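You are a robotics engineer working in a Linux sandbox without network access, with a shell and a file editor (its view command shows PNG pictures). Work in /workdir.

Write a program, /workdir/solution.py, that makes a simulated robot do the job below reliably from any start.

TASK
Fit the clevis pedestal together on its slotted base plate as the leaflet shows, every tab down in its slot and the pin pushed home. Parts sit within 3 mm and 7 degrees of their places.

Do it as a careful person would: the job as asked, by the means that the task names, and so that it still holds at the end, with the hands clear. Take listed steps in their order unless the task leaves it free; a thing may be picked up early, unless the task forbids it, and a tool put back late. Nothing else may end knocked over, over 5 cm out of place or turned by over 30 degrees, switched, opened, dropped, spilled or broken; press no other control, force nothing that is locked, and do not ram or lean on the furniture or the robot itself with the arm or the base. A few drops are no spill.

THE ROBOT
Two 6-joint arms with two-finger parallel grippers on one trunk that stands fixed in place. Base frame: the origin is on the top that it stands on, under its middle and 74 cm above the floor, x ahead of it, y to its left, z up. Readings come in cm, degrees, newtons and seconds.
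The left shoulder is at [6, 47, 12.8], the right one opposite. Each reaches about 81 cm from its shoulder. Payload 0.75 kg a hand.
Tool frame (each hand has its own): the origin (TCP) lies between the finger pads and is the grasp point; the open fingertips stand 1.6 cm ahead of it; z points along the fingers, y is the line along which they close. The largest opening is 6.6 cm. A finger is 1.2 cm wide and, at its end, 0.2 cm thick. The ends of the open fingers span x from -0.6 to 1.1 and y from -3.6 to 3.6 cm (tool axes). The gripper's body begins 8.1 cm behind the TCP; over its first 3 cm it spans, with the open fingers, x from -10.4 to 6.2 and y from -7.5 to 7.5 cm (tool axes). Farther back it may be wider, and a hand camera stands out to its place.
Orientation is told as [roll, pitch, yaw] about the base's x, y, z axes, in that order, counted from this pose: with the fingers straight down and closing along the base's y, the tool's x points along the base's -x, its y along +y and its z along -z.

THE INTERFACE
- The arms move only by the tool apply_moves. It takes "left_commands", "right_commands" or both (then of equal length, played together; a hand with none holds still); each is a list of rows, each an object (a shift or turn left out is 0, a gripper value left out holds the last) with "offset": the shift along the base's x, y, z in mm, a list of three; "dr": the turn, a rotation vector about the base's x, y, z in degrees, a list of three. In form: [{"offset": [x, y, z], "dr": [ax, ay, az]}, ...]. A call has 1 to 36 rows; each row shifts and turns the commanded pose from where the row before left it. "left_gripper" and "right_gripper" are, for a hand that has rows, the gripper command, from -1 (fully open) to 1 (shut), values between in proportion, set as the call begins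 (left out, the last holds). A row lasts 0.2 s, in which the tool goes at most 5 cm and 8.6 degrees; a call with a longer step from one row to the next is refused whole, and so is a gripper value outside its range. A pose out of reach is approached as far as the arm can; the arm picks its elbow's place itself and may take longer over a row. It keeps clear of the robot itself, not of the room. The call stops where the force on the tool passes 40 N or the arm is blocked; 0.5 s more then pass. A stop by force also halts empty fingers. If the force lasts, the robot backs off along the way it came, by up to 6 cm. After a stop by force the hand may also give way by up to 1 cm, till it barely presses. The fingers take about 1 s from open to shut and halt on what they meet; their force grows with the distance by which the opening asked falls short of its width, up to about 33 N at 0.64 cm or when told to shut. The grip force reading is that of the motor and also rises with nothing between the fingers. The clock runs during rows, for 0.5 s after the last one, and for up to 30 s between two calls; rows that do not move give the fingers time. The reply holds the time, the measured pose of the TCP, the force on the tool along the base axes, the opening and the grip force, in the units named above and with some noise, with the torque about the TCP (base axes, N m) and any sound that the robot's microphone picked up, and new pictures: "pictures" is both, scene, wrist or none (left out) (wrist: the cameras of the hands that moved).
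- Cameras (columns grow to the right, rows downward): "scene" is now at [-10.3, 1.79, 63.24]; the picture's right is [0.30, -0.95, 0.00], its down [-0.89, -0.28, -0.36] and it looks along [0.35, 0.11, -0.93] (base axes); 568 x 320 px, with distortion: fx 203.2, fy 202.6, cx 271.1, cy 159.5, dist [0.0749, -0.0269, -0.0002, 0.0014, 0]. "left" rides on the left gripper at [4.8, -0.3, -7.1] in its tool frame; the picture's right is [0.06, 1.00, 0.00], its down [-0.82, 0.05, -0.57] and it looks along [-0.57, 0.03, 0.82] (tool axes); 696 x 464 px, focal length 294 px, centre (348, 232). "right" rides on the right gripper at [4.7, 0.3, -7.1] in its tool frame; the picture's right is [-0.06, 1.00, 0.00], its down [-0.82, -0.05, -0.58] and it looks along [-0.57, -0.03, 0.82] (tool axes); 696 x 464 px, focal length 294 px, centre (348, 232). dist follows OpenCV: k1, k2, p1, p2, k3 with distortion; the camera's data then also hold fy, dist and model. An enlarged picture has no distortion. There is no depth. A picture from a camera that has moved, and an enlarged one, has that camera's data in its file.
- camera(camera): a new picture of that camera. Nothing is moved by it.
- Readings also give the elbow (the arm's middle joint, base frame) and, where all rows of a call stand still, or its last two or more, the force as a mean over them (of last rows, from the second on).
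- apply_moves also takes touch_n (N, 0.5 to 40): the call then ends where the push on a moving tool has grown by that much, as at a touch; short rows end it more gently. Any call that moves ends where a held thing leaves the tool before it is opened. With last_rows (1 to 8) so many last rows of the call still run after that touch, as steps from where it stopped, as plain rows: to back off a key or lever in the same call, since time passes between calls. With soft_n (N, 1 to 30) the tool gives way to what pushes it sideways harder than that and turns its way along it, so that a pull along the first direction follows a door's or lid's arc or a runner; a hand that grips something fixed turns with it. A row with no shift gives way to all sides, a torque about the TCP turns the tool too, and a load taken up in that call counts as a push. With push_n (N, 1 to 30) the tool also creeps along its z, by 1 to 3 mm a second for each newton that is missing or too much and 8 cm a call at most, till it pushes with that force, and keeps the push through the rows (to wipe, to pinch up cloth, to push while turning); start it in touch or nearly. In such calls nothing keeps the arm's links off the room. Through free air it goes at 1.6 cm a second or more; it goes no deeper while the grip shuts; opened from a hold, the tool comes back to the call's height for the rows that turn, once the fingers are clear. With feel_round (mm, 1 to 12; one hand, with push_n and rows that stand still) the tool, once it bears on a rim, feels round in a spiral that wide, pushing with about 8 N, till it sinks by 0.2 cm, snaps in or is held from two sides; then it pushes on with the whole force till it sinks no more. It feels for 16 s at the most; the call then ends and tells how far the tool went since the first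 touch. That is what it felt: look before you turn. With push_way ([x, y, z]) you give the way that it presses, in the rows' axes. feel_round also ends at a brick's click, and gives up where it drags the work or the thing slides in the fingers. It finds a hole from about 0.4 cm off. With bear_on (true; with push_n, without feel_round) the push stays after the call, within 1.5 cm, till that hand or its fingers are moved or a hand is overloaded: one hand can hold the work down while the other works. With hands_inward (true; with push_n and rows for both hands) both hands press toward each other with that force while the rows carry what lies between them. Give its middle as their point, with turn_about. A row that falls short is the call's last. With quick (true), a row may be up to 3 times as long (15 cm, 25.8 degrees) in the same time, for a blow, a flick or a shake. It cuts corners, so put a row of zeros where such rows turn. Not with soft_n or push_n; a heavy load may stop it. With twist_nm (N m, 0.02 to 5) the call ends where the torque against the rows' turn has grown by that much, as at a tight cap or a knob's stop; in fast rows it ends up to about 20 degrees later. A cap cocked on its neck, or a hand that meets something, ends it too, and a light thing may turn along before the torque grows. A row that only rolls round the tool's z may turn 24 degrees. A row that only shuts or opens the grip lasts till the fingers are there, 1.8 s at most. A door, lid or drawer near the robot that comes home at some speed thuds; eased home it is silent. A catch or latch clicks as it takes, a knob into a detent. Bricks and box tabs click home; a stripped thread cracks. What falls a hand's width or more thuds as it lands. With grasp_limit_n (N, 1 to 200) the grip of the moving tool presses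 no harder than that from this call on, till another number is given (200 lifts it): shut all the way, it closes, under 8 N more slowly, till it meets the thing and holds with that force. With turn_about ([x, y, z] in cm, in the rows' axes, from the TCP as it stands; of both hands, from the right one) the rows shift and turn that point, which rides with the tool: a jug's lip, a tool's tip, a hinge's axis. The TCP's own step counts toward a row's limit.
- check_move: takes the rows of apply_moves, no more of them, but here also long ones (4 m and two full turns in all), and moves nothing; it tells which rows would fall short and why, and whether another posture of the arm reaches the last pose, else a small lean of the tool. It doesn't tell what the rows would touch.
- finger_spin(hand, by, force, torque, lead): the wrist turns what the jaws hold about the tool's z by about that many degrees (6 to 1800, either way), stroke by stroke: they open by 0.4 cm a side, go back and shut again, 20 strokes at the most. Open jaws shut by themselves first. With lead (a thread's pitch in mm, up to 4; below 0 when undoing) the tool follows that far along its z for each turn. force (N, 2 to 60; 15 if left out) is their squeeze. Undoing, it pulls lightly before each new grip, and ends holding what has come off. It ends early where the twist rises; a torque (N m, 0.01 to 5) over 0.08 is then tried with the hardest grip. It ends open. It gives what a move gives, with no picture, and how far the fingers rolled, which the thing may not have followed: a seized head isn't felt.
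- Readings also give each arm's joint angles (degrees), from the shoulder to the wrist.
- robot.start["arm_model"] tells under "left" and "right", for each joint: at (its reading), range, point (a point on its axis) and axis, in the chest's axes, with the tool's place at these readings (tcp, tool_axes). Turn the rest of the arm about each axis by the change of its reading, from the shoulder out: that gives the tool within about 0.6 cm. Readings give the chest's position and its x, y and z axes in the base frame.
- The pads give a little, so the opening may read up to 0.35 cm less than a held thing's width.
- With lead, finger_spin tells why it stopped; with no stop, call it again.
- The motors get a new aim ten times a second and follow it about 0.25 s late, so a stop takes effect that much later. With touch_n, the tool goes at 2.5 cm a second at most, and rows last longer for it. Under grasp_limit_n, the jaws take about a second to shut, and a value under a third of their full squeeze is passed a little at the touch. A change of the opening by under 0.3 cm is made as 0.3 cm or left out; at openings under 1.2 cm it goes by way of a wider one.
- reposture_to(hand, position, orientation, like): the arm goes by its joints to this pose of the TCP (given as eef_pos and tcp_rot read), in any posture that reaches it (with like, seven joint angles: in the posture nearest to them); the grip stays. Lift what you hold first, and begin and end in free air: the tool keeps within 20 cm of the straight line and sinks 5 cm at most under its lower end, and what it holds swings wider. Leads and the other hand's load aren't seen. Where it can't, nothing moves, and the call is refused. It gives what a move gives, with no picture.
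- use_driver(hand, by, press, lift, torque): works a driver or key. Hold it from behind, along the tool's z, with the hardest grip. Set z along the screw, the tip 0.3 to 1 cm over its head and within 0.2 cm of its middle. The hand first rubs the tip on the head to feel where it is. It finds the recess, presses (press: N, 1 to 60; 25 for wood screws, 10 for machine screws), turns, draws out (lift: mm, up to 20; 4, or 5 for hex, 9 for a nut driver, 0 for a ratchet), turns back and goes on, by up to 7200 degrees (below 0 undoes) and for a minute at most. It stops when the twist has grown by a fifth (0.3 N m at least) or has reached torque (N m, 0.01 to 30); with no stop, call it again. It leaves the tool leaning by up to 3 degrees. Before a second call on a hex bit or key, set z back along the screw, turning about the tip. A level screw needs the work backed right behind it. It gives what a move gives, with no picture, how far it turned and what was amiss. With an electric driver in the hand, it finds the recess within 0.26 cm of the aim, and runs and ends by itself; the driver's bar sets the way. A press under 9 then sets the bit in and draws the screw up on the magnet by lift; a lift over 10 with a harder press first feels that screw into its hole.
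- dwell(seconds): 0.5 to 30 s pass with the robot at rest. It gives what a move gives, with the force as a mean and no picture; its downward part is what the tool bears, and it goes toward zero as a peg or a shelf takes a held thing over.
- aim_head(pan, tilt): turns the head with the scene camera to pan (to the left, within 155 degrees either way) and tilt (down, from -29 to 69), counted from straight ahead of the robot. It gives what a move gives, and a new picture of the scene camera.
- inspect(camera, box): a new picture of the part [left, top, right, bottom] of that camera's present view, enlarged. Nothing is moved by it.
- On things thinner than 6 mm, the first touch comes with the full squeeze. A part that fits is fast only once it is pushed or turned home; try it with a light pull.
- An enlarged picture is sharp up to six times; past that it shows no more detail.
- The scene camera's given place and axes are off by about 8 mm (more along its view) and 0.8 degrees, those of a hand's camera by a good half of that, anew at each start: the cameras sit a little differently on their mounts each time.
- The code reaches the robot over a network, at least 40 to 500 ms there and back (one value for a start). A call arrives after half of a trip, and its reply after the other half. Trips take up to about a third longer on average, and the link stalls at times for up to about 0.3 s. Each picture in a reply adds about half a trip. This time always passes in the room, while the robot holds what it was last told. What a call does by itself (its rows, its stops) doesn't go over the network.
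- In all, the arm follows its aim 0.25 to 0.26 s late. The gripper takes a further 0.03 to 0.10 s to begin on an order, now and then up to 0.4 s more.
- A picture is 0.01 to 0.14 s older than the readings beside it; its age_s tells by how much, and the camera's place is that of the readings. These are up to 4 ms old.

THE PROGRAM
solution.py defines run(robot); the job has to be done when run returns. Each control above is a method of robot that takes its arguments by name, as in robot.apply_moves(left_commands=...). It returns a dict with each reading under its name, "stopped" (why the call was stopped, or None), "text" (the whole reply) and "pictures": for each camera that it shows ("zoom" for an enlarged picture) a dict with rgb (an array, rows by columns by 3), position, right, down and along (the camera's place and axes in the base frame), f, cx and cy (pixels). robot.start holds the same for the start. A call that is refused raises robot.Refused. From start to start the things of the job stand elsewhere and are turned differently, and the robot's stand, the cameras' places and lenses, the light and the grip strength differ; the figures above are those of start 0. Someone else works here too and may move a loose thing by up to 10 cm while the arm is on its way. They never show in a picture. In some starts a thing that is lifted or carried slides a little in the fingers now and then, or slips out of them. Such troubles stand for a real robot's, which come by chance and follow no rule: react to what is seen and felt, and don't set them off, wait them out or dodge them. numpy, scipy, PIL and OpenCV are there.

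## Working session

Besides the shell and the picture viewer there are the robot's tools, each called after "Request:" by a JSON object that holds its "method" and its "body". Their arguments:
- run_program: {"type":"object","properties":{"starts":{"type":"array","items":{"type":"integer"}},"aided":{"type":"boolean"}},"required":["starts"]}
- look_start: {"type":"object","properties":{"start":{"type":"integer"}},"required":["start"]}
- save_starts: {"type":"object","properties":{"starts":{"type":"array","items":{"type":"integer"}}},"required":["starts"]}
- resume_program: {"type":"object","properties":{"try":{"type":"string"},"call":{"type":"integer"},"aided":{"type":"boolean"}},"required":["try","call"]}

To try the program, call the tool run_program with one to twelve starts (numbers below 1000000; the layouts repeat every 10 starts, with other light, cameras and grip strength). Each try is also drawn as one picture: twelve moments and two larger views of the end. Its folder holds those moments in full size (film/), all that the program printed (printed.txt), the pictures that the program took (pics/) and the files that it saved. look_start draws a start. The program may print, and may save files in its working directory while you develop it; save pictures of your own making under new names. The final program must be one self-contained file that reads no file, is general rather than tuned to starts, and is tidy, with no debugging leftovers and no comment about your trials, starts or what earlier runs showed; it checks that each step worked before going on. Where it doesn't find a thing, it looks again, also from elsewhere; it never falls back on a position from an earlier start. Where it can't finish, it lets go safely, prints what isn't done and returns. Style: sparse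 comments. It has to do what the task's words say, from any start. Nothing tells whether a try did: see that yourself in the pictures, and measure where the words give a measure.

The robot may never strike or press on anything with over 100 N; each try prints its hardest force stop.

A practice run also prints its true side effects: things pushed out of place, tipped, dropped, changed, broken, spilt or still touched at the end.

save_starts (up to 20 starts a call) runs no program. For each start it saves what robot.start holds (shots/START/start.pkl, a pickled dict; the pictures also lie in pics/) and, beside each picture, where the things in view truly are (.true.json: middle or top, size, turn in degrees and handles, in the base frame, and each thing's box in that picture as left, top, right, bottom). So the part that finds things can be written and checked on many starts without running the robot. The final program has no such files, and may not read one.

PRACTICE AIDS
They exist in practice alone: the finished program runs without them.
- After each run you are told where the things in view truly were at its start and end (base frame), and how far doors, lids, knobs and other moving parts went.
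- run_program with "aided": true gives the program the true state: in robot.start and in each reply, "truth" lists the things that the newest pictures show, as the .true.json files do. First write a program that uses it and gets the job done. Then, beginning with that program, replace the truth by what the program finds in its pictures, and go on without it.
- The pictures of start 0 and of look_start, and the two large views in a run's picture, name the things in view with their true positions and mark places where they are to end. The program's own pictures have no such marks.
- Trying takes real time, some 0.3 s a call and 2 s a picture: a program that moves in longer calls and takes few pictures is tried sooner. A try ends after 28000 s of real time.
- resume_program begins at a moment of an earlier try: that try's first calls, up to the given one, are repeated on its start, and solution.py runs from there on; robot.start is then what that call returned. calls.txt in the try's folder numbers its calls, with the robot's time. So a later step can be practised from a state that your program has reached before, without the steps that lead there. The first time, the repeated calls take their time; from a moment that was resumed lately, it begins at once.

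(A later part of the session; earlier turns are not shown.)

```bash
cd /workdir; cat src/i_eyes.py src/fa_survey.py
```

```text
# ---------------------------------------------------------------- keeping track of the parts

def swung(arm, angles):
    """The poses of the arm's load if it has turned by so many degrees between the fingertips."""
    return [arm.T @ motion(np.r_[0, 0, 0, Y * angle * DEG], TIP) @ arm.hold for angle in angles]


class Scene(Bench):
    """Finds and measures the base plate and the parts."""

    def vacant(self, kind):
        return [seat for seat in kind.seats if not any(part.seat is seat for part in self.built)]

    def missing(self):
        return [kind for kind in STEPS for _ in range(len(self.vacant(kind)) - sum(p.kind is kind for p in self.loose))]

    def cover(self, *but):
        return [body for body in self.things() + [self.trunk] if body not in but]

    def find_base(self, survey):
        """Whether the base plate shows where it was, or else where something looks like it."""
        self.rig.loosen(2, 1)
        if self.rig.state[:2].any() and self.rig.register([survey.view], self.built, self.loose + [self.trunk]):
            return True
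        steel = survey.grown(survey.grown(survey.hue == STEEL, 4), -22) & survey.table & ~survey.covered(self.trunk)
        state, cov = self.rig.state.copy(), self.rig.cov.copy()
        for lead in survey.leads(PLINTH, steel, np.zeros_like(steel), 5):
            self.rig.put(nearest(PLINTH, lead.T, self.rig.base))
            if self.rig.register([survey.view], self.built, [self.trunk]):
                return True
            self.rig.state[:], self.rig.cov[:] = state, cov
        keep(self, survey)  #D
        return False

    def survey(self):
        """Looks over the table with the hands out of the way, and finds the base plate again."""
        self.park()
        for pan in (0, 25, -25):
            survey = Survey(self.rig.panorama(pan))
            if self.find_base(survey):
                return survey
        raise Trouble('the base plate is not to be seen')

    def calibrate(self, arm):
        """Learns the arm's errors from how the base plate shows in a few postures."""
        for place, yaw, lean in (((0, 50, 136), -90, 0), ((0, 10, 100), -20, 0), ((30, 70, 100), -120, 30)):
            T = facing(self.rig.base[:3, 3] + np.array(place) * [1, arm.side, 1], yaw * arm.side, lean)
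            if arm.reaches(T):
                self.travel(arm, T, finish=4)
                self.rig.register([self.rig.view(arm.name)], self.built, [])
        self.park()

    def begin(self):
        for arm in self.arms:
            self.travel(arm, self.rest(arm), finish=6)
            self.rig.sight_fingers(arm)
        self.survey()
        for arm in self.arms:
            self.calibrate(arm)
        survey = self.survey()
        self.boards, self.outline = survey.boards(), survey.outline()
        self.loose = survey.find(self.missing(), self.assembly() + [self.trunk], self.boards)
        self.racks = [Body(part.kind.rack, part.T) for part in self.loose
                      if part.kind.rack and part.T[2, 2] > 0.99 and any(over(board, part.at) for board in self.boards)]
        if any(part.kind.short and part.T[:3, 0] @ self.rig.base[:3, 0] < 0 for part in self.loose):
            self.rig.state[2] += np.pi
        snap('survey', [survey.view], self.loose + self.assembly())  #D
        keep(self, survey)  #D

    def lose(self, part):
        self.loose.remove(part)
        self.lost, self.searches = [part.middle] + self.lost, 0

    def search(self):
        """Looks for missing parts where the head sees something like them, and where they were last."""
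        survey, self.searches = self.survey(), self.searches + 1
        scene = self.missing(), self.assembly() + self.loose + [self.trunk], self.boards
        places = [part.middle for part in survey.find(*scene)] + self.lost + survey.stains(*scene)
        note('search', [k.name for k in self.missing()], *(p.round() for p in places))  #D
        for k, place in enumerate(places):
            if self.missing() and all(norm((place - earlier)[:2]) > 45 for earlier in places[:k]):
                points = self.obstacles()
                ground = np.mean([0, *points[np.linalg.norm((points - place)[:, :2], axis=1) < 50, 2]])
                place = np.r_[place[:2], 0.7 * ground]
                views = self.around(place + 15 * Z)
                keep(self, survey, views, place=place)  #D
                self.hunt([survey.view] + views, place)
        if not self.missing():
            self.lost = []

    def around(self, target):
        """Views of a place from several sides, taken from well above it; they differ from one time to the next."""
        views, veer = [], self.link.readings['clock'] % 30 - 15
        for arm in (arm for arm in self.arms if not arm.load):
            arm.opening = WIDEST
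            for yaw in bearing(target - arm.chain.shoulder) + veer + np.array([55, -10, -75]) * arm.side:
                for T in (self.aimed(arm, target, yaw, lean, 270, 0.4) for lean in (22, 8, 36)):
                    if awkwardness(arm, T) < 5 and arm.reaches(T) and self.route(arm, T, 20):
                        self.travel(arm, T, finish=5)
                        views.append(self.rig.view(arm.name, target, 320))
                        break
            self.park()
        return views

    def hunt(self, views, place):
        """Measures the parts round a place anew, and finds missing ones there."""
        for view in views:
            found = fit([view], self.things(), [self.trunk], spread(1.5, 0.3), place, 2)
            if found.amount > 60 and found.share > 0.35:
                view.put(inv(found.move) @ view.T)
        near = [part for part in self.loose if norm(part.at - place) < 150 and not self.holder(part)]
        by_base = norm(self.rig.base[:3, 3] - place) < 160
        for part, T in self.audit(views, self.built[1:] * by_base + near):
            part.T = part.T if T is None else T
        for kind in self.missing():
            if part := Hunt(views, self.cover()).find(kind, place):
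                snap('hunt', views[1:4], [part], self.cover())  #D
                part.stray = True
                self.loose.append(part)
                for seat in self.vacant(kind):
                    if part.seat is None and self.entered(kind, inv(self.rig.base) @ part.T, seat):
                        self.lodge(part, seat)
        for part, T in self.audit(views, near):
            if T is None:
                note('  GONE', part.kind.name, part.at)  #D
                self.lose(part)
        if by_base:
            self.review(self.rig.register(views, self.built, self.loose + [self.trunk]))

    def spot(self, arm, part, guesses, S, earlier=()):
        """Measures a part with this hand's camera; gives its pose and the views."""
        cover = self.cover(part)
        views = [*earlier, self.rig.view(arm.name, part.middle, 70 + 2.6 * part.shape.radius)]
        body = Body(part.shape, self.measure(views, part, guesses, S, part.middle, cover)[0])
        found = fit(views[-1:], [body], cover, spread(0.7, 0.3), body.middle, 2)
        body.T = found.move @ body.T
        note('  spot %.2f %.0f' % (found.share, found.amount), gap(body.T, part.T) / [1, 1, 1, DEG, DEG, DEG], found.z[:3] * .7)  #D
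        snap('spot', views, [body], cover)  #D
        if found.share < 0.48:
            if not self.holder(part):
                self.lose(part)
            raise Trouble(f'the {part.kind.name} is not where it was')
        return body.T, views

    def views(self, body, arm):
        """Both hands' pictures of a body near the base plate, their cameras put right by that plate."""
        self.rig.loosen(0.7, 0.4)
        views = [self.rig.view(arm.name), self.rig.view(self.other(arm).name, body.middle, 160 + body.shape.radius)]
        views = self.rig.register(views, self.built, self.loose + [self.trunk])
        if not views:
            raise Trouble('the base plate is not where it was')
        return views

    def measure(self, views, part, guesses, S, pivot, cover):
        """The part's pose near one of the guesses, and the fit there."""
        tried = [(fit(views, [Body(part.shape, T)], cover, S, pivot), T) for T in guesses]
        found, T = max(tried, key=lambda option: option[0].amount * option[0].share)
        T = found.move @ T
        found = fit(views, [Body(part.shape, T)], cover, spread(0.6, 0.9), pivot, 0)
        return found.move @ T, found

    def look(self, arm):
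        """Measures how the part lies in the hand; gives the views."""
        part = arm.load
        part.T = arm.T @ arm.hold
        views = self.views(part, arm)
        tool, cover = arm.T, self.cover(part)
        for mm, angles in ((4, [0]), (7, range(-60, 61, 12))):
            S = spread((mm, 1.5, mm), (2, 6, 2), tool)
            T, found = self.measure(views, part, swung(arm, angles), S, carry(tool, TIP), cover)
            if min(found.shares, default=0) > 0.6:
                break
        note('  look', np.array(found.shares), '%.0f' % found.amount, gap(inv(tool) @ T @ inv(arm.hold), np.eye(4)) / [1, 1, 1, DEG, DEG, DEG], 'base', self.rig.state[:3] / [1, 1, DEG])  #D
        snap('look', views, [Body(part.shape, T)] + self.assembly())  #D
        if found.share < 0.45:
            raise Trouble(f'the {part.kind.name} is not to be seen in the hand')
        part.T = nearest(part.kind, T, part.T)
        arm.hold = inv(tool) @ part.T
        return views

    def audit(self, views, parts):
        """The parts that the views show enough of, each with its pose there, or None if it is gone."""
        cover, seen = self.cover(), []
        for part in parts:
            body = cover[(self.built + self.loose).index(part)]
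            others = [thing for thing in cover if thing is not body]
            found = fit(views, [body], others, spread(0.4, 0.8), tries=0)
            T = found.move @ body.T
            if found.extent < (45 if part.home else 15):
                continue
            doubted = not part.home or part.kind.short
            if doubted or found.share < 0.7:
                S = spread(1 + 1.5 * abs(part.kind.out), (4, 4, 2), self.rig.base)
                starts = [body.T] if part.seat is None else [body.T, self.rig.base @ part.seat]
                moved, better = self.measure(views, part, starts, S, body.at, others)
                if not doubted and (misfit(part.kind, moved, T) > 3 or found.share < 0.5): note('    audit', part.kind.name, '%.2f %.0f -> %.2f %.0f' % (found.share, found.amount, better.share, better.amount), gap(moved, T) / [1, 1, 1, DEG, DEG, DEG])  #D
                if doubted or better.share > max(found.share + 0.15, 0.55):
                    T, found = moved, better
            seen.append((part, part.T @ inv(body.T) @ T if found.share > 0.42 else None))
        return seen

    @staticmethod
    def entered(kind, T, seat):
        out = (T - seat)[:3, 3] @ kind.out
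        off, askew = deviation(kind, T, shifted(seat, kind.out * out))
        return off < 4.5 and askew < 11 * DEG and -5 < out < np.median(kind.gates) - 1.5

    def lodge(self, part, seat):
        """Counts a loose part as built, though not as home until that is seen."""
        self.loose.remove(part)
        self.built.append(part)
        part.T = nearest(part.kind, inv(self.rig.base) @ part.T, seat)
        part.seat, part.home, part.presses = seat, False, 0

    def dislodge(self, part):
        self.built.remove(part)
        self.loose.append(part)
        part.T, part.seat, part.stray = self.rig.base @ part.T, None, True

    def review(self, views):
        """Sees which of the built parts are home; one that was home has to be seen amiss twice to count as out."""
        gone = None
        for part, T in self.audit(views, self.built[1:]):
            if T is None or not part.home or deviation(part.kind, T, part.seat)[0] > 1.2:  #D
                note('  review', part.kind.name, part.home, T is not None and gap(T, part.seat) / [1, 1, 1, DEG, DEG, DEG])  #D
            limits = (2.2, 5 * DEG) if part.home or part.presses > 2 else (1.3, 3 * DEG)
            if T is not None and np.less(deviation(part.kind, T, part.seat), limits).all():
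                part.T, part.home = motion(gap(T, part.seat) / 2, part.seat[:3, 3]) @ part.seat, True
            elif part.home:
                note('  DOUBT', part.kind.name)  #D
                part.home = False
            elif T is None:
                note('  UNSEATED and gone', part.kind.name)  #D
                self.dislodge(gone := part)
                self.lose(part)
            else:
                part.T = T
                if not self.entered(part.kind, T, part.seat):
                    note('  UNSEATED', part.kind.name)  #D
                    self.dislodge(part)
        snap('review', views[-2:], self.assembly()[::-1])  #D
        if gone:
            raise Trouble(f'the {gone.kind.name} did not stay in its seat')


# ---------------------------------------------------------------- finding things

HUES = ((TABLE, 0, 0), (STEEL, 0.24, 0.22), (STEEL, 0.33, 0.1), (STEEL, 0.16, 0.14), (WOOD, 0.47, -0.11),
        (WOOD, 0.3, -0.15), (BRASS, 0.44, -0.49))


def attitudes(kind, tilted):
    """The ways in which a part may be turned: as it rests on the level, or tilted anyhow."""
    k = np.arange(260) + 0.5
    tilts = Rotation.from_euler('zx', np.c_[k * 2.39996, np.arccos(1 - k / 130)]).as_matrix() if tilted else kind.rests
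    found, ups, turns = [], [], kind.turns[:, :3, :3]
    for R in tilts:
        if not any((turns @ R[2] @ up).max() > np.cos(9 * DEG) for up in ups):
            ups.append(R[2])
            alike = (turns @ R[2] @ R[2] > 0.999).sum()
            count = int(np.ceil(kind.shape.radius * (1.0 if tilted else 2.0) / alike))
            found += [spin @ R for spin in spun(Z, count * alike)[:count]]
    return np.array(found)


def sweep(view, shape, turns, heights, pixels, cap, count=8):
    """Scores and poses of the shape's best attitudes with its middle at one of some neighbouring pixels."""
    rows, mean = shape.rows[::-(-len(shape.rows) // 1500) | 1], pixels.mean(0)
    middles = view.on_plane(mean[None], heights[:, None])
    eyes = np.einsum('kij,ki->kj', turns, view.eye - middles) + shape.middle
    a, b = (eyes @ rows[:, k:k + 3].T > (rows[:, :3] * rows[:, k:k + 3]).sum(1) for k in (6, 9))
    run = np.cumsum(np.choose(rows[:, 13].astype(int), [a | b, a & b, a ^ b]) * rows[:, 12], axis=1)
    marks = (np.arange(len(turns))[:, None] + (np.arange(90) + 0.5) / 90).ravel()
    picks = np.searchsorted((run / run[:, -1:] + np.arange(len(turns))[:, None]).ravel(), marks) % len(rows)
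    rows = rows[picks].reshape(len(turns), 90, -1)
    seen = ~Body(shape, np.eye(4)).hides(np.repeat(eyes, 90, 0), rows[..., :3].reshape(-1, 3)).reshape(-1, 90)
    points = (rows[..., :3] - shape.middle) @ turns.transpose(0, 2, 1) + middles[:, None]
    at = view.project(points)
    along = view.project(points + rows[..., 3:6] @ turns.transpose(0, 2, 1)) - at
    weights = (seen * np.linalg.norm(along, axis=2) * run[:, -1:] / 90).astype(np.float32)
    bins = np.round(np.arctan2(along[..., 0], -along[..., 1]) * BINS / np.pi).astype(int) % BINS
    stride = np.array([1, view.size[0]])
    cells = (np.round(at - mean).astype(int) @ stride + bins * view.size.prod()).astype(np.int32)
    gains, steps = 0.62 - np.minimum(view.distances() / np.float32(cap), 1), (pixels @ stride).astype(np.int32)
    scores = np.array([w @ gains.take(c[:, None] + steps, mode='clip') / w.sum() ** 0.5 for w, c in zip(weights, cells)])
    places = view.on_plane(pixels[scores.argmax(1)], heights[:, None])
    return [(scores[k].max(), pose(places[k], turns[k]) @ pose(-shape.middle))
            for k in np.argsort(-scores.max(1))[:count]]


def distinct(kind, leads, count):
    """Parts in the best of these scored poses, no two alike."""
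    parts = []
    for _, T in sorted(leads, key=lambda lead: -lead[0]):
        if len(parts) < count and all(misfit(kind, T, part.T) > 7 for part in parts):
            parts.append(Part(kind, T))
    return parts


class Survey:
    """What a view of the whole table shows, by colours and by edges."""
    STEP = 2

    def __init__(self, view):
        self.view = view
        tone = np.log(cv2.GaussianBlur(view.rgb.astype(np.float32), (0, 0), 1.2)[::self.STEP, ::self.STEP] + 12)
        chroma = tone[..., ::2] - tone[..., 1:2]
        green = chroma.sum(2) < np.percentile(chroma.sum(2), 50)
        chroma -= np.median(chroma[green], axis=0)
        hues = np.array(HUES)
        self.hue = hues[np.linalg.norm(chroma[..., None, :] - hues[:, 1:], axis=3).argmin(2), 0].astype(np.uint8)
        self.corners = cv2.convexHull(cv2.findNonZero(self.grown(self.hue == TABLE, -3).astype(np.uint8)))
        self.table = cv2.fillConvexPoly(np.zeros_like(self.hue), self.corners, 1) > 0

    def outline(self):
        return self.view.on_plane(self.corners[:, 0] * self.STEP, 0)[:, :2].astype(np.float32)

    @staticmethod
    def grown(mask, by):
        disc = cv2.getStructuringElement(cv2.MORPH_ELLIPSE, (2 * abs(by) + 1,) * 2)
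        return (cv2.dilate if by > 0 else cv2.erode)(mask.astype(np.uint8), disc) > 0

    def covered(self, *bodies):
        mask = np.zeros(self.hue.shape, bool)
        for body in bodies:
            at = self.view.project(body.cloud) / self.STEP
            (u0, v0), (u1, v1) = np.clip([at.min(0) - 2, at.max(0) + 3], 0, mask.shape[::-1]).astype(int)
            v, u = np.mgrid[v0:v1, u0:u1].reshape(2, -1)
            if len(u):
                mask[v, u] |= body.hides(self.view.eye, self.view.on_plane(np.c_[u, v] * self.STEP, -30))
        return mask

    def boards(self):
        count, labels, stats, _ = cv2.connectedComponentsWithStats(self.grown(self.hue == WOOD, -1).astype(np.uint8))
        found = []
        for k in range(1, count):
            if stats[k, 4] > 1200:
                points = self.view.on_plane(np.argwhere(labels == k)[:, ::-1] * self.STEP, PLATE)[:, :2]
                corners = cv2.boxPoints(cv2.minAreaRect(points.astype(np.float32)))
                found.append(Body(Shape(Prism([corners], 0, PLATE, step=3)), np.eye(4)))
        return found

    def leads(self, kind, spots, raised, count):
        """Rough poses of such a part at rest with its middle on the spots."""
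        pixels, turns, found = np.argwhere(spots), attitudes(kind, False), []
        pixels = pixels[pixels.sum(1) % 2 == 0]
        low, high = (kind.heights(turns, up) for up in (False, True))
        patches = pixels // 36 @ [1000, 1]
        for patch in np.unique(patches):
            v, u = pixels[patches == patch].T
            heights = high if raised[v, u].mean() > 0.5 else low
            found += sweep(self.view, kind.shape, turns, heights, np.c_[u, v] * self.STEP, 4.5)
        return distinct(kind, found, count)

    def refine(self, part, known, floors):
        """Lays a roughly placed part on the picture; gives its merit and the pixels that it covers."""
        kind, racked = part.kind, any(over(body, part.middle) for body in floors)
        middle = self.view.on_plane(self.view.project(part.middle), kind.heights(part.T[None, :3, :3], racked))
        part.T = shifted(part.T, middle - part.middle)
        ray = np.r_[unit(middle - self.view.eye) * 0.7, 0, 0, 0]
        for mm, degrees in ((2, 3), (0.5, 1)):
            rack = [Body(kind.rack, part.T)] if racked and kind.rack and part.T[2, 2] > 0.99 else []
            match = fit([self.view], [part], known + rack, np.c_[spread((mm, mm, 0), (0.3, 0.3, degrees)), ray], middle,
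                        tries=int(mm > 1), crowd=150, rounds=2)
            part.T = match.move @ part.T
            if match.share < 0.4:
                return 0, None
        mask = self.covered(part)
        pure = np.isin(self.hue[mask], kind.hues).sum() / (mask.sum() + 1)
        part.note = (match.share, match.amount, pure)  #D
        return match.amount * (1 - 0.45 / match.share) * (pure > 0.6), mask

    def find(self, wanted, known, floors):
        """Resting parts of the wanted kinds, among what the known bodies leave unexplained."""
        free = self.grown(self.table, 4) & ~self.grown(self.covered(*known), 3)
        raised, options = self.covered(*floors), []
        for kind in dict.fromkeys(wanted):
            own, fitting = (self.grown(free & np.isin(self.hue, hues), -1) for hues in (kind.hues[:1], kind.hues))
            spots = self.grown(own, 8) & self.grown(self.grown(fitting, 7), -6) & self.grown(self.table, -2)
            if kind.hues[0] == WOOD:
                spots &= ~raised
            for part in self.leads(kind, spots, raised, 6 + 4 * wanted.count(kind)):
                merit, mask = self.refine(part, known, floors)
                options += [(merit, part, mask)] * bool(merit > 4)
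        found, taken = [], np.zeros_like(free)
        for _, part, mask in sorted(options, key=lambda option: -option[0]):
            if taken[mask].mean() < 0.3 and sum(p.kind is part.kind for p in found) < wanted.count(part.kind):
                found.append(part)
                taken |= mask
        return found

    def stains(self, wanted, known, floors):
        """The places of the largest unexplained patches that have a wanted part's colour."""
        free = self.table & ~self.grown(self.covered(*known), 2) & np.isin(self.hue, [kind.hues[0] for kind in wanted])
        free &= (self.hue != WOOD) | ~self.grown(self.covered(*floors), 2)
        _, _, stats, middles = cv2.connectedComponentsWithStats(self.grown(free, -2).astype(np.uint8))
        return [self.view.on_plane(middles[k] * self.STEP, 15) for k in 1 + np.argsort(-stats[1:, 4])[:3]]


class Hunt:
    """Looks for a part that may lie anyhow, among the edges in several views that no known body accounts for."""

    def __init__(self, views, known):
        self.views, self.known, self.marks = [copy(view) for view in views], known, []
        for view in self.views:
            trace = Trace(view, known, [], np.inf)
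            pixels, normals, weights, _ = trace.place(np.eye(4), view.eye)
            if len(pixels):
                offsets, strengths = view.crossings(pixels, normals, 3)
                near = strengths * np.exp(-0.5 * (offsets / 1.5) ** 2)
                pixels += normals * np.take_along_axis(offsets, near.argmax(1)[:, None], 1)
                view.discount((pixels[:, None] + normals[:, None, ::-1] * [[-2, 2], [2, -2]])[near.max(1) > 0.3])
                self.marks.append((view.eye, trace.points, weights * (0.45 - near.max(1))))

    @staticmethod
    def leads(view, kind, turns, heights, place, reach):
        centre, step = np.r_[place[:2], heights.mean()], 1.6 + reach / 100 + kind.shape.radius / 25
        scale = view.f / carry(inv(view.T), centre)[2]
        grid = np.array(list(product(np.arange(-reach, reach + 1, step), repeat=2)))
        pixels = (view.project(centre) + grid[np.linalg.norm(grid, axis=1) < reach] * scale).astype(int)
        pixels = pixels[((pixels > 0) & (pixels < view.size)).all(1)]
        found = sweep(view, kind.shape, turns, heights, pixels, 1.1 * step * scale, 200) if len(pixels) else []
        return distinct(kind, found, 14)

    def refine(self, part, eye):
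        """Lays a part on all views, whose distance from the eye is only guessed; gives its merit and its fit."""
        for mm, depth, degrees, rounds in ((3, 18, 7, 4), (1.5, 3, 3, 2), (0.7, 0, 1, 0)):
            S = np.c_[spread(mm, degrees), np.r_[unit(part.middle - eye) * depth, 0, 0, 0]]
            found = fit(self.views, [part], self.known, S, part.middle, min(rounds, 1), crowd=300, rounds=rounds)
            part.T = found.move @ part.T
        hidden = sum(gains[part.hides(eye, points)].sum() for eye, points, gains in self.marks)
        return found.amount - 0.3 * found.extent + hidden + 10 * min(part.cloud[:, 2].min() + 3, 0), found, part

    def find(self, kind, place):
        """Such a part near the place, whose height is that of the ground there; or None."""
        turns, tried = attitudes(kind, True), []
        heights = place[2] + kind.heights(turns, False)
        for reach in (95, 20):
            tried += [self.refine(part, view.eye) for view in self.views
                      for part in self.leads(view, kind, turns, heights, place, reach)]
            if not tried:
                return None
            merit, found, part = max(tried, key=lambda option: option[0])
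            place, heights = part.middle, np.full(len(turns), part.middle[2])
        note('  hunt', kind.name, '%.0f %.2f' % (merit, found.share), found.shares, part.middle, part.T[2, :3], sum(misfit(kind, p.T, part.T) < 3 for _, _, p in tried))  #D
        return part if merit > 45 and found.share > 0.48 else None
```

```bash
cd /workdir; cat dev/pinlog.sh; grep -n "== clevis pin" runs/033_start65/log.txt runs/033_start60/log.txt runs/033_start61/log.txt; cat src/d_vision.py
```

```text
awk -v a=$2 -v b=$3 '$1>=a && $1<=b' /workdir/runs/$1/log.txt | grep -vE "register|audit" | cut -c1-230 | awk '/ at /{ if (a==$0) next; a=$0 } {print}' | awk '/^[0-9]+ +lug/{sub(/^[0-9]+ +lug/,""); printf " L%s", $0; next} /^[0-9]+ +pin/{sub(/^[0-9]+ +pin/,""); printf " P%s", $0; next} {sub(/base \[.*/,""); printf "\n%s", $0}' | sed 's/  */ /g; s/\(\.[0-9][0-9]\)[0-9]*/\1/g' | cut -c1-230
runs/033_start65/log.txt:346:967 == clevis pin | l tip[-8.  0.  5.] at[144. 309.  33.] z[ 0.02 -0.13 -0.99] face-90 | l tip[-8.  0.  5.] at[145. -18.  99.] z[ 0.24 -0.16 -0.96] face-99 True
runs/033_start65/log.txt:362:1035 == clevis pin | l tip[48.  0. -4.] at[178. 367.  21.] z[-0.04  0.41 -0.91] face-95 | l tip[48.  0. -4.] at[238. 235.  46.] z[-0.35 -0.75 -0.56] face-38 | r tip[-6.  0.  5.] at[269. 214.  73.] z[ 0.35  0.75 -0.56] face178 | r tip[-6.  0.  5.] at[148. -16.  99.] z[ 0.02  0.13 -0.99] face83 True
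runs/033_start65/log.txt:374:1247 == clevis pin | l tip[46. -4. -1.] at[238. 236.  46.] z[-0.35 -0.75 -0.56] face-39 | l tip[46. -4. -1.] at[239. 236.  48.] z[-0.34 -0.72 -0.61] face-36 | r tip[-6.  0.  5.] at[269. 214.  73.] z[ 0.34  0.72 -0.61] face177 | r tip[-6.  0.  5.] at[148. -16.  99.] z[ 0.02  0.13 -0.99] face83 True
runs/033_start65/log.txt:384:1318 == clevis pin | l tip[45. -4. -1.] at[239. 235.  47.] z[-0.34 -0.72 -0.61] face-36 | l tip[45. -4. -1.] at[ 274. -119.   51.] z[-0.   -0.78 -0.63] face-170 | r tip[-6.  0.  5.] at[ 237. -124.   73.] z[-0.    0.78 -0.63] face-21 | r tip[-6.  0.  5.] at[148. -16.  99.] z[ 0.02  0.13 -0.99] face83 True
runs/033_start60/log.txt:404:1386 == clevis pin | l tip[-8.  0. -5.] at[142. 311.  33.] z[ 0.02 -0.13 -0.99] face-90 | l tip[-8.  0. -5.] at[158. -34.  99.] z[ 0.16 -0.24 -0.96] face-120 True
runs/033_start61/log.txt:408:1166 == clevis pin | l tip[-8.  0. -5.] at[146. 308.  33.] z[ 0.   -0.13 -0.99] face-90 | l tip[-8.  0. -5.] at[130. -23.  99.] z[ 0.22 -0.18 -0.96] face-104 True
runs/033_start61/log.txt:425:1232 == clevis pin | l tip[-8.  0. -5.] at[203. 324.  24.] z[-0.17 -0.18 -0.97] face-108 | l tip[-8.  0. -5.] at[130. -23.  99.] z[ 0.22 -0.18 -0.96] face-104 True
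# ---------------------------------------------------------------- seeing

BINS = 8


def camera_pose(picture):
    axes = np.array([picture['right'], picture['down'], picture['along']]).T
    return pose(np.array(picture['position']) * 10, Rotation.from_matrix(axes).as_matrix())


class View:
    """A picture, its camera and its edges."""

    def __init__(self, picture, name=''):
        self.name, self.q, self.hands, self.rgb = name, None, [], np.ascontiguousarray(picture['rgb'])
        self.f, self.centre = picture['f'], np.array([picture['cx'], picture['cy']]) - 0.5
        self.told = self.T = camera_pose(picture)
        self.size = np.array(self.rgb.shape[1::-1])
        tone = cv2.GaussianBlur(self.rgb.astype(np.float32), (0, 0), 0.7)
        self.gx = cv2.Scharr(tone, cv2.CV_32F, 1, 0, scale=1 / 32)
        self.gy = cv2.Scharr(tone, cv2.CV_32F, 0, 1, scale=1 / 32)
        light = cv2.blur(cv2.cvtColor(tone, cv2.COLOR_RGB2GRAY), (5, 5)) + 60
        self.faint = np.maximum(0.007 * light, 2.7 * np.median(np.linalg.norm(self.gx[::3, ::3], axis=2)))
        self.worth, self._distances = np.ones_like(self.faint), None

    @property
    def eye(self):
        return self.T[:3, 3]

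    def put(self, T):
        self.hands = [Body(body.shape, T @ inv(self.T) @ body.T) for body in self.hands]
        self.T = T

    def project(self, points):
        p = carry(inv(self.T), points)
        return p[..., :2] / np.maximum(p[..., 2:], 1) * self.f + self.centre

    def on_plane(self, pixel, z):
        pixel = np.asarray(pixel, float)
        ray = np.concatenate([(pixel - self.centre) / self.f, np.ones_like(pixel[..., :1])], -1) @ self.T[:3, :3].T
        return self.eye + ray * (z - self.eye[2]) / ray[..., 2:]

    def discount(self, strokes):
        """Makes the edges under these strokes count for less."""
        before, self._distances = self.distances(), None
        self.worth = cv2.polylines(self.worth.copy(), strokes.round().astype(np.int32), False, 0.4, 3)
        self._distances = np.minimum(self.distances(), before + 3)

    def distances(self):
        """For each direction of edge, every pixel's distance to the nearest such edge."""
        if self._distances is None:
            add = np.ones((1, 3), np.float32)
            xx, yy, xy = (cv2.transform(a * b, add) for a, b in
                          ((self.gx, self.gx), (self.gy, self.gy), (self.gx, self.gy)))
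            angle = 0.5 * np.arctan2(2 * xy, xx - yy)
            shading = cv2.transform(sum(cv2.GaussianBlur(g, (0, 0), 3) ** 2 for g in (self.gx, self.gy)), add)
            strength = (np.hypot(xx - yy, 2 * xy) ** 0.5 - shading ** 0.5).clip(0) * (110 / self.faint)
            edge = cv2.Canny((strength * np.cos(angle)).astype(np.int16), (strength * np.sin(angle)).astype(np.int16),
                             90, 170, L2gradient=True) > 0
            rows, cols = np.nonzero(edge & (self.worth == 1))
            maps = []
            for k in range(BINS):
                alike = np.abs(wrap(angle[rows, cols] - k * np.pi / BINS, np.pi)) < 0.9 * np.pi / BINS
                clear = np.ones(edge.shape, np.uint8)
                clear[rows[alike], cols[alike]] = 0
                maps.append(cv2.distanceTransform(clear, cv2.DIST_L2, 3))
            self._distances = np.minimum(np.array(maps), 99)
        return self._distances

    def crossings(self, pixels, normals, reach, count=3):
        """Offsets and weights of the clearest edges along each normal."""
        steps = np.arange(-reach - 1, reach + 1.5, 0.5)
        along = normals[:, ::-1] * [-1, 1]
        grid = (pixels[:, None, None] + along[:, None, None] * np.array([-1.0, 0, 1])[:, None, None]
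                + normals[:, None, None] * steps[:, None]).astype(np.float32).reshape(len(pixels), -1, 2)
        gx, gy = (cv2.remap(g, grid, None, cv2.INTER_CUBIC).reshape(len(pixels), 3, -1, 3).mean(1)
                  for g in (self.gx, self.gy))
        nx, ny = normals[:, 0, None, None], normals[:, 1, None, None]
        across = np.linalg.norm(gx * nx + gy * ny, axis=2)
        askew = np.linalg.norm(gx * ny - gy * nx, axis=2)[:, 1:-1]
        a, b, c = across[:, :-2], across[:, 1:-1], across[:, 2:]
        nearby = cv2.dilate(across, np.ones((1, 13), np.uint8))[:, 1:-1]
        height = np.where((b > a) & (b >= c) & (b > 1.5 * askew) & (b > 0.3 * nearby), b, 0)
        offset = steps[1:-1] + 0.25 * (a - c) / np.minimum(a - 2 * b + c, -1e-9) * (height > 0)
        best = np.argsort(-height, axis=1)[:, :count]
        u, v = pixels.clip(0, self.size - 1).astype(int).T
        height = (np.take_along_axis(height, best, 1) / self.faint[v, u, None]) ** 3
        return np.take_along_axis(offset, best, 1), self.worth[v, u, None] * height / (height + 1)


class Trace:
    """The visible edge points of some bodies in one view, and how they move with the bodies."""

    def __init__(self, view, bodies, others, limit=900):
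        self.view = view
        parts = []
        for body in bodies:
            p, t, length = body.shape.outline(carry(inv(body.T), view.eye))
            parts.append(np.c_[carry(body.T, p), t @ body.T[:3, :3].T, length])
        rows = np.vstack(parts)
        pixels = view.project(rows[:, :3])
        ahead = (rows[:, :3] - view.eye) @ view.T[:3, 2] > 15
        rows = rows[ahead & (pixels > 4).all(1) & (pixels < view.size - 5).all(1)]
        for body in [*bodies, *view.hands, *others]:
            if len(rows):
                rows = rows[~body.hides(view.eye, rows[:, :3])]
        if len(rows) > limit:
            rows = rows[np.random.default_rng(0).choice(len(rows), limit, replace=False)]
        self.points, self.tangents = rows[:, :3], rows[:, 3:6]
        along = view.project(self.points + self.tangents * rows[:, 6:]) - view.project(self.points)
        self.weights = np.minimum(np.linalg.norm(along, axis=1) / 4, 1)

    def place(self, move, pivot):
        """Pixels, normals, weights and the pixels' derivatives by a twist about the pivot."""
        view = self.view
        points = carry(move, self.points)
        R = view.T[:3, :3]
        p = (points - view.eye) @ R
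        depth = np.maximum(p[:, 2:], 5)
        flat = p[:, :2] / depth
        shift = (R.T[None, :2] - flat[:, :, None] * R[:, 2]) * (view.f / depth)[:, :, None]
        along = np.einsum('nij,nj->ni', shift, self.tangents @ move[:3, :3].T)
        rates = np.concatenate([shift, np.cross((points - pivot)[:, None], shift)], axis=2)
        return flat * view.f + view.centre, unit(along)[:, ::-1] * [1, -1], self.weights, rates


class Fit:
    """A motion that lays models on their pictures, with the amount of edge that it matches out of their extent."""

    def __init__(self, move, z, cov, amounts=(), extents=()):
        self.move, self.cov, self.amount, self.extent = move, cov, sum(amounts), sum(extents)
        self.share, self.shares = self.amount / (self.extent + 1e-9), np.divide(amounts, extents)
        self.score = self.amount - 0.7 * z @ z
        self.z = z  #D


def guesses(traces, S, pivot, count, rounds=5, crowd=1200):
    """Distinct promising motions, by annealed sampling on the edge distance maps."""
    rng = np.random.default_rng(1)
    data = []
    for trace in traces:
        pixels, normals, weights, rates = trace.place(np.eye(4), pivot)
        pick = rng.permutation(len(pixels))[:200]
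        bins = np.round(np.arctan2(normals[pick, 1], normals[pick, 0]) * BINS / np.pi).astype(int) % BINS
        data.append((trace.view, pixels[pick].astype(np.float32), (rates[pick] @ S).astype(np.float32), bins,
                     (weights[pick] * len(pixels) / len(pick)).astype(np.float32)))
    total = sum(d[4].sum() for d in data)
    metric = sum(np.einsum('nik,nil,n->kl', d[2], d[2], d[4]) for d in data) / total
    gains, ways = np.linalg.eigh(metric)
    gains = np.sqrt(np.maximum(gains, 1e-9))

    def cost(z, cap):
        value = 0.004 * (z ** 2).sum(1)
        for view, pixels, rates, bins, weights in data:
            u, v = ((pixels[:, k] + z.astype(np.float32) @ rates[:, k].T + 0.5).clip(0, view.size[k] - 1)
                    .astype(np.int32) for k in (0, 1))
            found = view.distances().ravel()[(bins * view.size[1] + v) * view.size[0] + u]
            value += np.minimum(found, cap) @ weights / (cap * total)
        return value

    z = rng.normal(size=(2 * crowd, S.shape[1])) * 1.2
    z[0] = 0
    for k, cap in enumerate(np.geomspace(np.clip(0.7 * gains.max(), 3, 14), 2.5, rounds)):
        z = z[np.argsort(cost(z, cap))[:400]]
        seen, kept = z @ ways * gains, []
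        free = np.ones(len(z), bool)
        while free.any() and len(kept) < (count if k == rounds - 1 else 24):
            kept.append(int(free.argmax()))
            free &= np.linalg.norm(seen - seen[kept[-1]], axis=1) > 0.6 * cap
        z = z[kept]
        if k < rounds - 1:
            noise = rng.normal(size=(crowd, len(gains))) * np.minimum(0.25 * cap / gains, 0.6) @ ways.T
            z = np.vstack([z, z[(len(z) * rng.random(crowd) ** 1.5).astype(int)] + noise])
    return list(z)


def polish(traces, S, pivot, z):
    """Robust least squares on the edges near the guess z."""
    for reach, widths in ((5, (2.2, 1.6, 1.2)), (3, (1.0, 0.8, 0.7, 0.6))):
        rates, offsets, strengths, weights = [], [], [], []
        for trace in traces:
            pixels, normals, w, rate = trace.place(motion(S @ z, pivot), pivot + (S @ z)[:3])
            found = trace.view.crossings(pixels, normals, reach)
            rates.append(np.einsum('ni,nij->nj', normals, rate) @ S)
            offsets.append(found[0])
            strengths.append(found[1])
            weights.append(w)
        ends = np.cumsum([len(w) for w in weights])[:-1]
        rates, offsets, strengths, weights = map(np.concatenate, (rates, offsets, strengths, weights))
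        step = np.zeros_like(z)
        for width in widths:
            near = strengths * np.exp(-0.5 * ((offsets - (rates @ step)[:, None]) / width) ** 2)
            belief = near / (near.sum(1, keepdims=True) + 0.2) * weights[:, None] * 0.4 / width ** 2
            info = rates.T @ (rates * belief.sum(1)[:, None]) + np.eye(len(z))
            step = np.linalg.solve(info, rates.T @ (belief * offsets).sum(1) - z)
        z = z + step
    match = weights * (strengths * np.exp(-0.5 * ((offsets - (rates @ step)[:, None]) / 0.9) ** 2)).max(1)
    amounts, extents = ([part.sum() for part in np.split(values, ends)] for values in (match, weights))
    return Fit(motion(S @ z, pivot), z, S @ np.linalg.inv(info) @ S.T, amounts, extents)


def fit(views, bodies, others, S, pivot=None, tries=4, **search):
    """The motion of the bodies, within the spread S, that suits all views best."""
    pivot = bodies[0].at.copy() if pivot is None else pivot
    others = [body for body in others if body not in bodies]
    traces = [t for t in (Trace(view, bodies, others) for view in views) if len(t.points) > 5]
    zero = np.zeros(S.shape[1])
    if not traces:
        return Fit(np.eye(4), zero, S @ S.T)
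    starts = [zero] + (guesses(traces, S, pivot, tries, **search) if tries else [])
    return max((polish(traces, S, pivot, z) for z in starts), key=lambda found: found.score)
```

```bash
cd /workdir; sh dev/pinlog.sh 033_start65 1380 1560 | head -70; echo; echo; sh dev/pinlog.sh 033_start60 1400 1520 | head -50
```

```text
1385 way left [241. 80. 149.]
1392 look [0.85 0.73] 272 [ 0.18 -0.41 -1.8 -0.11 0.22 0.35] 
1396 at [-65.95 1.19 -1.62 0.33 0.41 -0.08] [ 0.3 -3. -0.1]
1398 at [-62.47 0.56 -0.13 -0.26 -0.29 0.28] [-1. -4.3 -1.9]
1399 at [-61.75 0.92 -0.15 0.02 0.2 0.07] [-0.4 -3.2 -1.6]
1400 at [-59.89 0.01 0.34 0.02 0.03 0.27] [-1.2 -2.7 -1.3]
1402 at [-59.03 -0.04 0.26 0.03 -0.18 0.08] [-0.5 -2.4 -0.4]
1403 at [-58.93 -0.04 0.37 0.03 -0.19 -0.02] [-0.4 -3.2 -1.5]
1404 at [-57.18 -0.4 -0.01 -0.19 0.18 -0.18] [ 0.2 -3.4 -2. ]
1405 at [-55.13 -0.2 0.38 0.21 0.02 -0.03] [-1.4 -2. -2.9]
1405 look [0.87 0.67] 218 [ 0.12 -0.14 0.2 0.09 -0.04 -0.01] L [ 0.01 -0.09] L [0.03 0.04]
1405 at [-55.19 -0.48 0.29 0.21 -0.02 -0.06] [-1.4 -2. -2.9]
1408 at [-53.33 -0.82 0.52 -0.01 0.27 -0.13] [-1.1 -3.5 -1.6]
1408 look [0.87 0.63] 217 [-0.04 0.21 0.05 0.59 0.12 -0.18] L [ 0.01 -0.16] L [ 0.03 -0.02]
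1408 at [-53.38 -0.64 0.37 -0.01 0.41 -0.03] [-1.1 -3.5 -1.6]
1410 at [-51.45 0. 0.09 0.01 -0. -0.09] [-0.2 -3.6 -0.7]
1410 look [0.83 0.72] 217 [ 0. -0.07 -0.14 0.65 -0.11 -0.04] L [ 0.01 -0.09] L [-0. -0.]
1410 at [-51.3 0.04 0.31 0. -0.13 -0.19] [-0.2 -3.6 -0.7]
1413 at [-47.62 0.95 -0.39 0.3 -0.11 -0.06] [-0.5 -3.7 -1.7]
1413 look [0.86 0.72] 222 [ 0.16 0.02 0.17 0.81 0.11 -0.07] L [ 0.03 -0.1 ] L [0.06 0.1 ]
1413 at [-47.68 0.83 -0.51 0.3 -0.01 -0.1 ] [-0.5 -3.7 -1.7]
1416 at [-42.67 0.64 -0.72 0.29 -0.11 -0.11] [-0.7 -3.1 -1.6]
1416 look [0.85 0.69] 197 [-0.1 0.3 -0. 0.78 -0.02 -0.15] L [ 0.04 -0.11] L [0.02 0. ]
1416 at [-42.63 0.59 -0.72 0.29 -0.12 -0.07] [-0.7 -3.1 -1.6]
1420 at [-38.03 0.33 -0.65 0.28 -0.12 0. ] [-0.2 -4.3 -1.6]
1420 look [0.85 0.7 ] 177 [-0.2 0.18 0.23 0.68 0.05 -0.18] L [ 0.03 -0.12] L [ 0.01 -0. ]
1420 at [-37.99 0.43 -0.79 0.28 -0.06 0.08] [-0.2 -4.3 -1.6]
1423 at [-34.24 0.48 -0.18 0.17 0.02 -0.07] [-0.8 -4.1 -1.2]
1423 look [0.84 0.65] 174 [ 0.04 0.08 -0.06 0.82 -0.04 -0.01] L [ 0. -0.13] L [ 0.01 -0.02]
1423 at [-34.14 0.39 -0.11 0.17 -0.01 -0.18] [-0.8 -4.1 -1.2]
1426 at [-32.31 0.46 -0.61 0.07 0.01 0.2 ] [-0.4 -3.5 -1. ]
1426 look [0.86 0.66] 175 [-0.11 0.09 -0.62 0.72 -0.07 -0.01] L [ 0.02 -0.16] L [ 0.04 -0.05]
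1426 at [-32.34 0.38 -0.02 0.07 -0.04 0.09] [-0.4 -3.5 -1. ]
1428 at [-30.44 0.13 -0.19 -0.03 -0.16 -0.02] [-0.8 -4.1 -1.8]
1428 look [0.85 0.68] 178 [ 0.14 0.22 0.59 0.55 -0.01 -0.08] L [ 0.01 -0.25] L [ 0.03 -0.03]
1428 at [-30.42 0.18 -0.81 -0.03 -0.17 -0.04] [-0.8 -4.1 -1.8]
1431 at [-28.4 0.05 -0.83 -0.04 -0.06 0.04] [-0.1 -3.3 -2.5]
1431 look [0.85 0.63] 176 [-0.21 0.45 -0.24 0.79 0.19 -0.36] L [ 0.03 -0.17] L [ 0.04 -0.01]
1431 at [-28.37 0.61 -0.51 -0.04 0.11 0.33] [-0.1 -3.3 -2.5]
1434 at [-25.98 0.58 -0.59 0.25 0.1 0.05] [-1.6 -5.2 -1.3]
1434 look [0.8 0.54] 166 [ 0.34 -0.24 0.11 0.69 -0.2 0.16] L [0.34 5.49] L [ 0.05 -0.02]
1434 at [-26.03 0.23 -0.72 0.25 -0.11 -0.23] [-1.6 -5.2 -1.3]
1440 at [-25.07 -0.05 -0.41 0.15 -0.09 0.05] [ 0.5 -1.8 -0.7]
1440 look [0.85 0.56] 174 [ 0.27 0.09 0.09 0.71 0.02 -0.24] L [0.4 6.8] L [ 0.01 -0.04]
1440 at [-25.47 -0.14 -0.63 0.15 -0.08 0.23] [ 0.5 -1.8 -0.7]
1443 at [-25.58 -0.15 -0.49 -0.06 0.21 0.17] [-1. -4.4 -0.9]
1443 look [0.84 0.54] 173 [-0.09 0.2 0.15 0.71 0.05 0. ] L [0.38 6.76] L [ 0.03 -0.01]
1443 at [-25.45 -0.18 -0.51 -0.06 0.24 0.05] [-1. -4.4 -0.9]
1448 at [-22.01 0.47 0.05 0.02 0.32 -0.17] [-1. -6.1 0.1]
1448 look [0.85 0.41] 154 [-0.13 0.14 -0.07 0.74 0.09 -0.22] L [ 1.1 16.85] L [ 0.08 -0.18]
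1448 at [-21.93 0.43 0.18 0.02 0.38 -0.08] [-1. -6.1 0.1]
1455 at [-24.45 0.19 -0.38 0.05 -0.1 0.09] [ 0.2 -2.9 -1.6]
1455 look [0.87 0.47] 161 [-0.06 -0.1 0.11 0.36 0.18 -0.13] L [ 2.52 17.69] L [ 0.04 -0.06]
1455 at [-24.37 0.1 -0.52 0.05 0.06 0.22] [ 0.2 -2.9 -1.6]
1460 at [-27.53 -0.53 -0.55 -0.15 0.23 -0.1 ] [-0.8 -4.4 -2.1]
1460 look [0.85 0.66] 179 [-0.09 0.5 -0.05 0.72 -0.26 -0.08] L [ 0.27 -5.4 ] L [0.05 0.11]
1460 at [-27.47 -0.17 -0.46 -0.15 -0.04 -0.12] [-0.8 -4.4 -2.1]
1463 at [-26.94 0.33 -0.2 -0.05 -0.02 0.08] [-1.4 -2.8 -1.9]
1463 look [0.82 0.64] 185 [ 0.55 0.55 0.02 0.66 0.13 -0.03] L [ 0.07 -0.11] L [ 0.02 -0.06]
1463 at [-27.58 0.63 -0.3 -0.05 0.1 0.02] [-1.4 -2.8 -1.9]
1466 at [-25.19 0.43 -0.7 0.24 0.12 0.04] [-2.8 -3.7 -1. ]
1466 look [0.85 0.66] 186 [-0.21 -0.71 0.08 -0.36 -0.12 0.1 ] L [ 0.03 -0.16] L [0.01 0.15]
1466 at [-24.87 -0.12 -0.7 0.24 -0.01 -0. ] [-2.8 -3.7 -1. ]
1469 at [-20.95 0.04 -0.68 0.02 0.27 0.02] [-0.2 -2.6 -1.6]
1469 look [0.84 0.69] 189 [-0.47 -0.01 -0.35 0.61 -0.04 0.01] L [ 0.01 -0.14] L [0.02 0.08]
1469 at [-20.6 -0.16 -0.39 0.02 0.24 -0.09] [-0.2 -2.6 -1.6]
1472 at [-16.57 -0.33 -0.55 -0.18 0.13 -0.03] [-1.6 -3.3 -0.7]
1472 look [0.83 0.65] 178 [-0.16 0.26 0.1 0.78 -0.09 -0.11] L [0.04 0.08] L [ 0.02 -0.02]
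1472 at [-16.36 -0.04 -0.58 -0.18 0.04 -0.06] [-1.6 -3.3 -0.7]



1401 spot 0.92 141 [ 0.57 0.49 0.07 -0.22 -0.07 0.27] [-0. 0. 0.]
1405 spot 0.93 150 [ 0.36 0.53 0.19 0.67 -0.01 0.07] [ 0.07 0.01 -0.36]
1417 grasp left 23.1 33.3 [ 1.37 -0.36 0.96 0.31 0.35 -0.34]
1418 way left [142. 309. 69.] [139. 251. 69.] [137. 193. 69.] [134. 135. 69.] [131. 77. 81.] [129. 18. 141.] [126. -40. 153.] [124. -98. 153.] [124. -98. 110.]
1438 way right [241. -91. 149.]
1445 look [0.83 0.81] 244 [ 1.33 -0.08 0.48 -1.2 -0.75 -0.43] 
1449 at [-65.42 -0.61 -8.48 0.59 -0.82 0.02] [-0.2 -6.6 -1.9]
1452 at [-62.64 1.33 -1.95 0.21 -0.3 -0.03] [ 0.2 -5.9 -1.8]
1453 at [-61.48 1.35 -1.42 0.02 -0.09 -0.1 ] [-0.2 -4.2 -1.5]
1455 at [-59.66 0.54 -0.12 -0.08 -0.09 0.02] [ 0. -6. -2.2]
1456 at [-58.68 0.29 -0.02 0.23 -0.1 0.07] [ 0.2 -2. -2.4]
1458 at [-59.1 -0.55 0.41 0.04 0.11 0. ] [ 0.9 -6.2 -1.4]
1459 at [-58.85 -0.19 -0.29 0.04 0.11 0. ] [ 0.3 -7. -0.2]
1460 at [-56.83 -1.57 -0.19 -0.06 0.12 0.12] [ 0.3 -6.6 -1.5]
1460 look [0.86 0.85] 234 [ 0.51 0.59 0.22 0.47 -0.07 -0.12] L [ 0.12 -0.04] L [ 0.13 -0.03]
1460 at [-56.67 -1.92 -0.31 -0.06 0.2 0.16] [ 0.3 -6.6 -1.5]
1464 at [-54.79 -1.64 0.61 -0.16 0.11 -0.02] [ 1.4 -6. -1.8]
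1464 look [0.87 0.82] 230 [-0.21 -0.42 -0.27 0.42 0.05 0. ] L [ 0.15 -0.12] L [ 0.16 -0.09]
1464 at [-54.84 -1.25 0.78 -0.16 0.04 -0.04] [ 1.4 -6. -1.8]
1467 at [-53.07 0.44 -0.08 -0.13 0.54 -0.24] [ 0.7 -6.7 -0.2]
1467 look [0.85 0.85] 224 [ 0.1 0.31 0.17 0.07 -0.06 -0.09] L [ 0.14 -0.07] L [0.23 1.59]
1467 at [-53.04 0.26 -0.19 -0.13 0.62 -0.2 ] [ 0.7 -6.7 -0.2]
1471 at [-50.95 -0.22 0.02 -0.15 0.22 -0.1 ] [ 0.2 1.7 -1.5]
1471 look [0.88 0.83] 210 [-0.14 0.02 0.09 0.1 -0.05 0.08] L [ 0.11 -0.06] L [0.63 6.83]
1471 at [-51.17 -0.34 -0.01 -0.15 0.25 -0.18] [ 0.2 1.7 -1.5]
1474 at [-50.86 -0.35 0.1 -0.17 0.24 0.22] [ 0.9 -0.1 -1.5]
1474 look [0.88 0.82] 208 [-0.15 0.12 -0.14 0.18 -0.01 -0.02] L [ 0.08 -0.02] L [0.62 6.81]
1474 at [-50.81 -0.3 0.17 -0.17 0.24 0.23] [ 0.9 -0.1 -1.5]
1477 at [-51.73 -0. 0.22 -0.16 0.44 0.13] [ 0.3 -2.7 -0.7]
1477 look [0.88 0.83] 211 [ 0.08 -0.05 0.19 0.16 0.04 -0.06] L [ 0.15 -0.1 ] L [ 0.16 -0.08]
1477 at [-51.79 0.04 0.1 -0.15 0.42 0.14] [ 0.3 -2.7 -0.7]
1481 at [-47.09 0.59 0.88 -0.15 0.43 0.04] [ 0.5 -6.5 -1.2]
1481 look [0.89 0.83] 206 [ 0.16 -0.02 -0.23 0.14 0.09 0.05] L [ 0.2 -0.14] L [0.27 0.18]
1481 at [-46.9 0.6 0.97 -0.15 0.32 0.01] [ 0.5 -6.5 -1.2]
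1484 at [-41.2 0.64 0.4 -0.15 0.12 -0.09] [ 0.1 -5.5 -0.9]
1484 look [0.89 0.78] 211 [ 0.03 0.25 0.34 0.08 -0.09 -0.09] L [ 0.21 -0.12] L [ 0.19 -0.15]
1484 at [-41.22 0.44 0.02 -0.15 0.19 -0.06] [ 0.1 -5.5 -0.9]
1488 at [-37.62 0.61 -0.26 -0.15 0.09 0.04] [ 0. -5.5 -0.8]
1488 look [0.87 0.79] 205 [-0.13 -0.28 -0.32 -0.06 -0.13 0.17] L [ 0.21 -0.12] L [ 0.2 -0.2]
1488 at [-37.77 0.87 0.06 -0.16 0.17 -0.16] [ 0. -5.5 -0.8]
1492 at [-33.15 0.49 0.9 -0.14 0.28 -0.27] [ 0.4 -7.3 -1.8]
1492 look [0.65 0.73] 168 [ 0.2 0.21 -0.49 -0. -0.15 0.04] L [ 0.21 -0.13] L [1.11 0.7 ]
1492 at [-33.24 0.49 1.08 -0.14 0.26 -0.42] [ 0.4 -7.3 -1.8]
1498 at [-31.95 0.01 1.06 0.13 0.03 0.34] [ 1.3 -6.6 -2.3]
1498 look [0.89 0.78] 204 [ 0.21 -0.14 0.42 0.09 -0.01 -0.08] L [ 0.23 -0.15] L [ 0.11 -0.13]
1498 at [-31.79 0.02 0.64 0.13 0.13 0.54] [ 1.3 -6.6 -2.3]
1501 at [-30.48 0.45 -0.14 0.14 0.04 0.13] [ 0.1 -7.2 -1.5]
1501 look [0.89 0.77] 202 [ 0.05 -0.03 -0.28 0.07 -0.03 -0.07] L [ 0.23 -0.19] L [ 0.15 -0.19]
1501 at [-30.5 0.64 0.1 0.14 0.1 0.13] [ 0.1 -7.2 -1.5]
```

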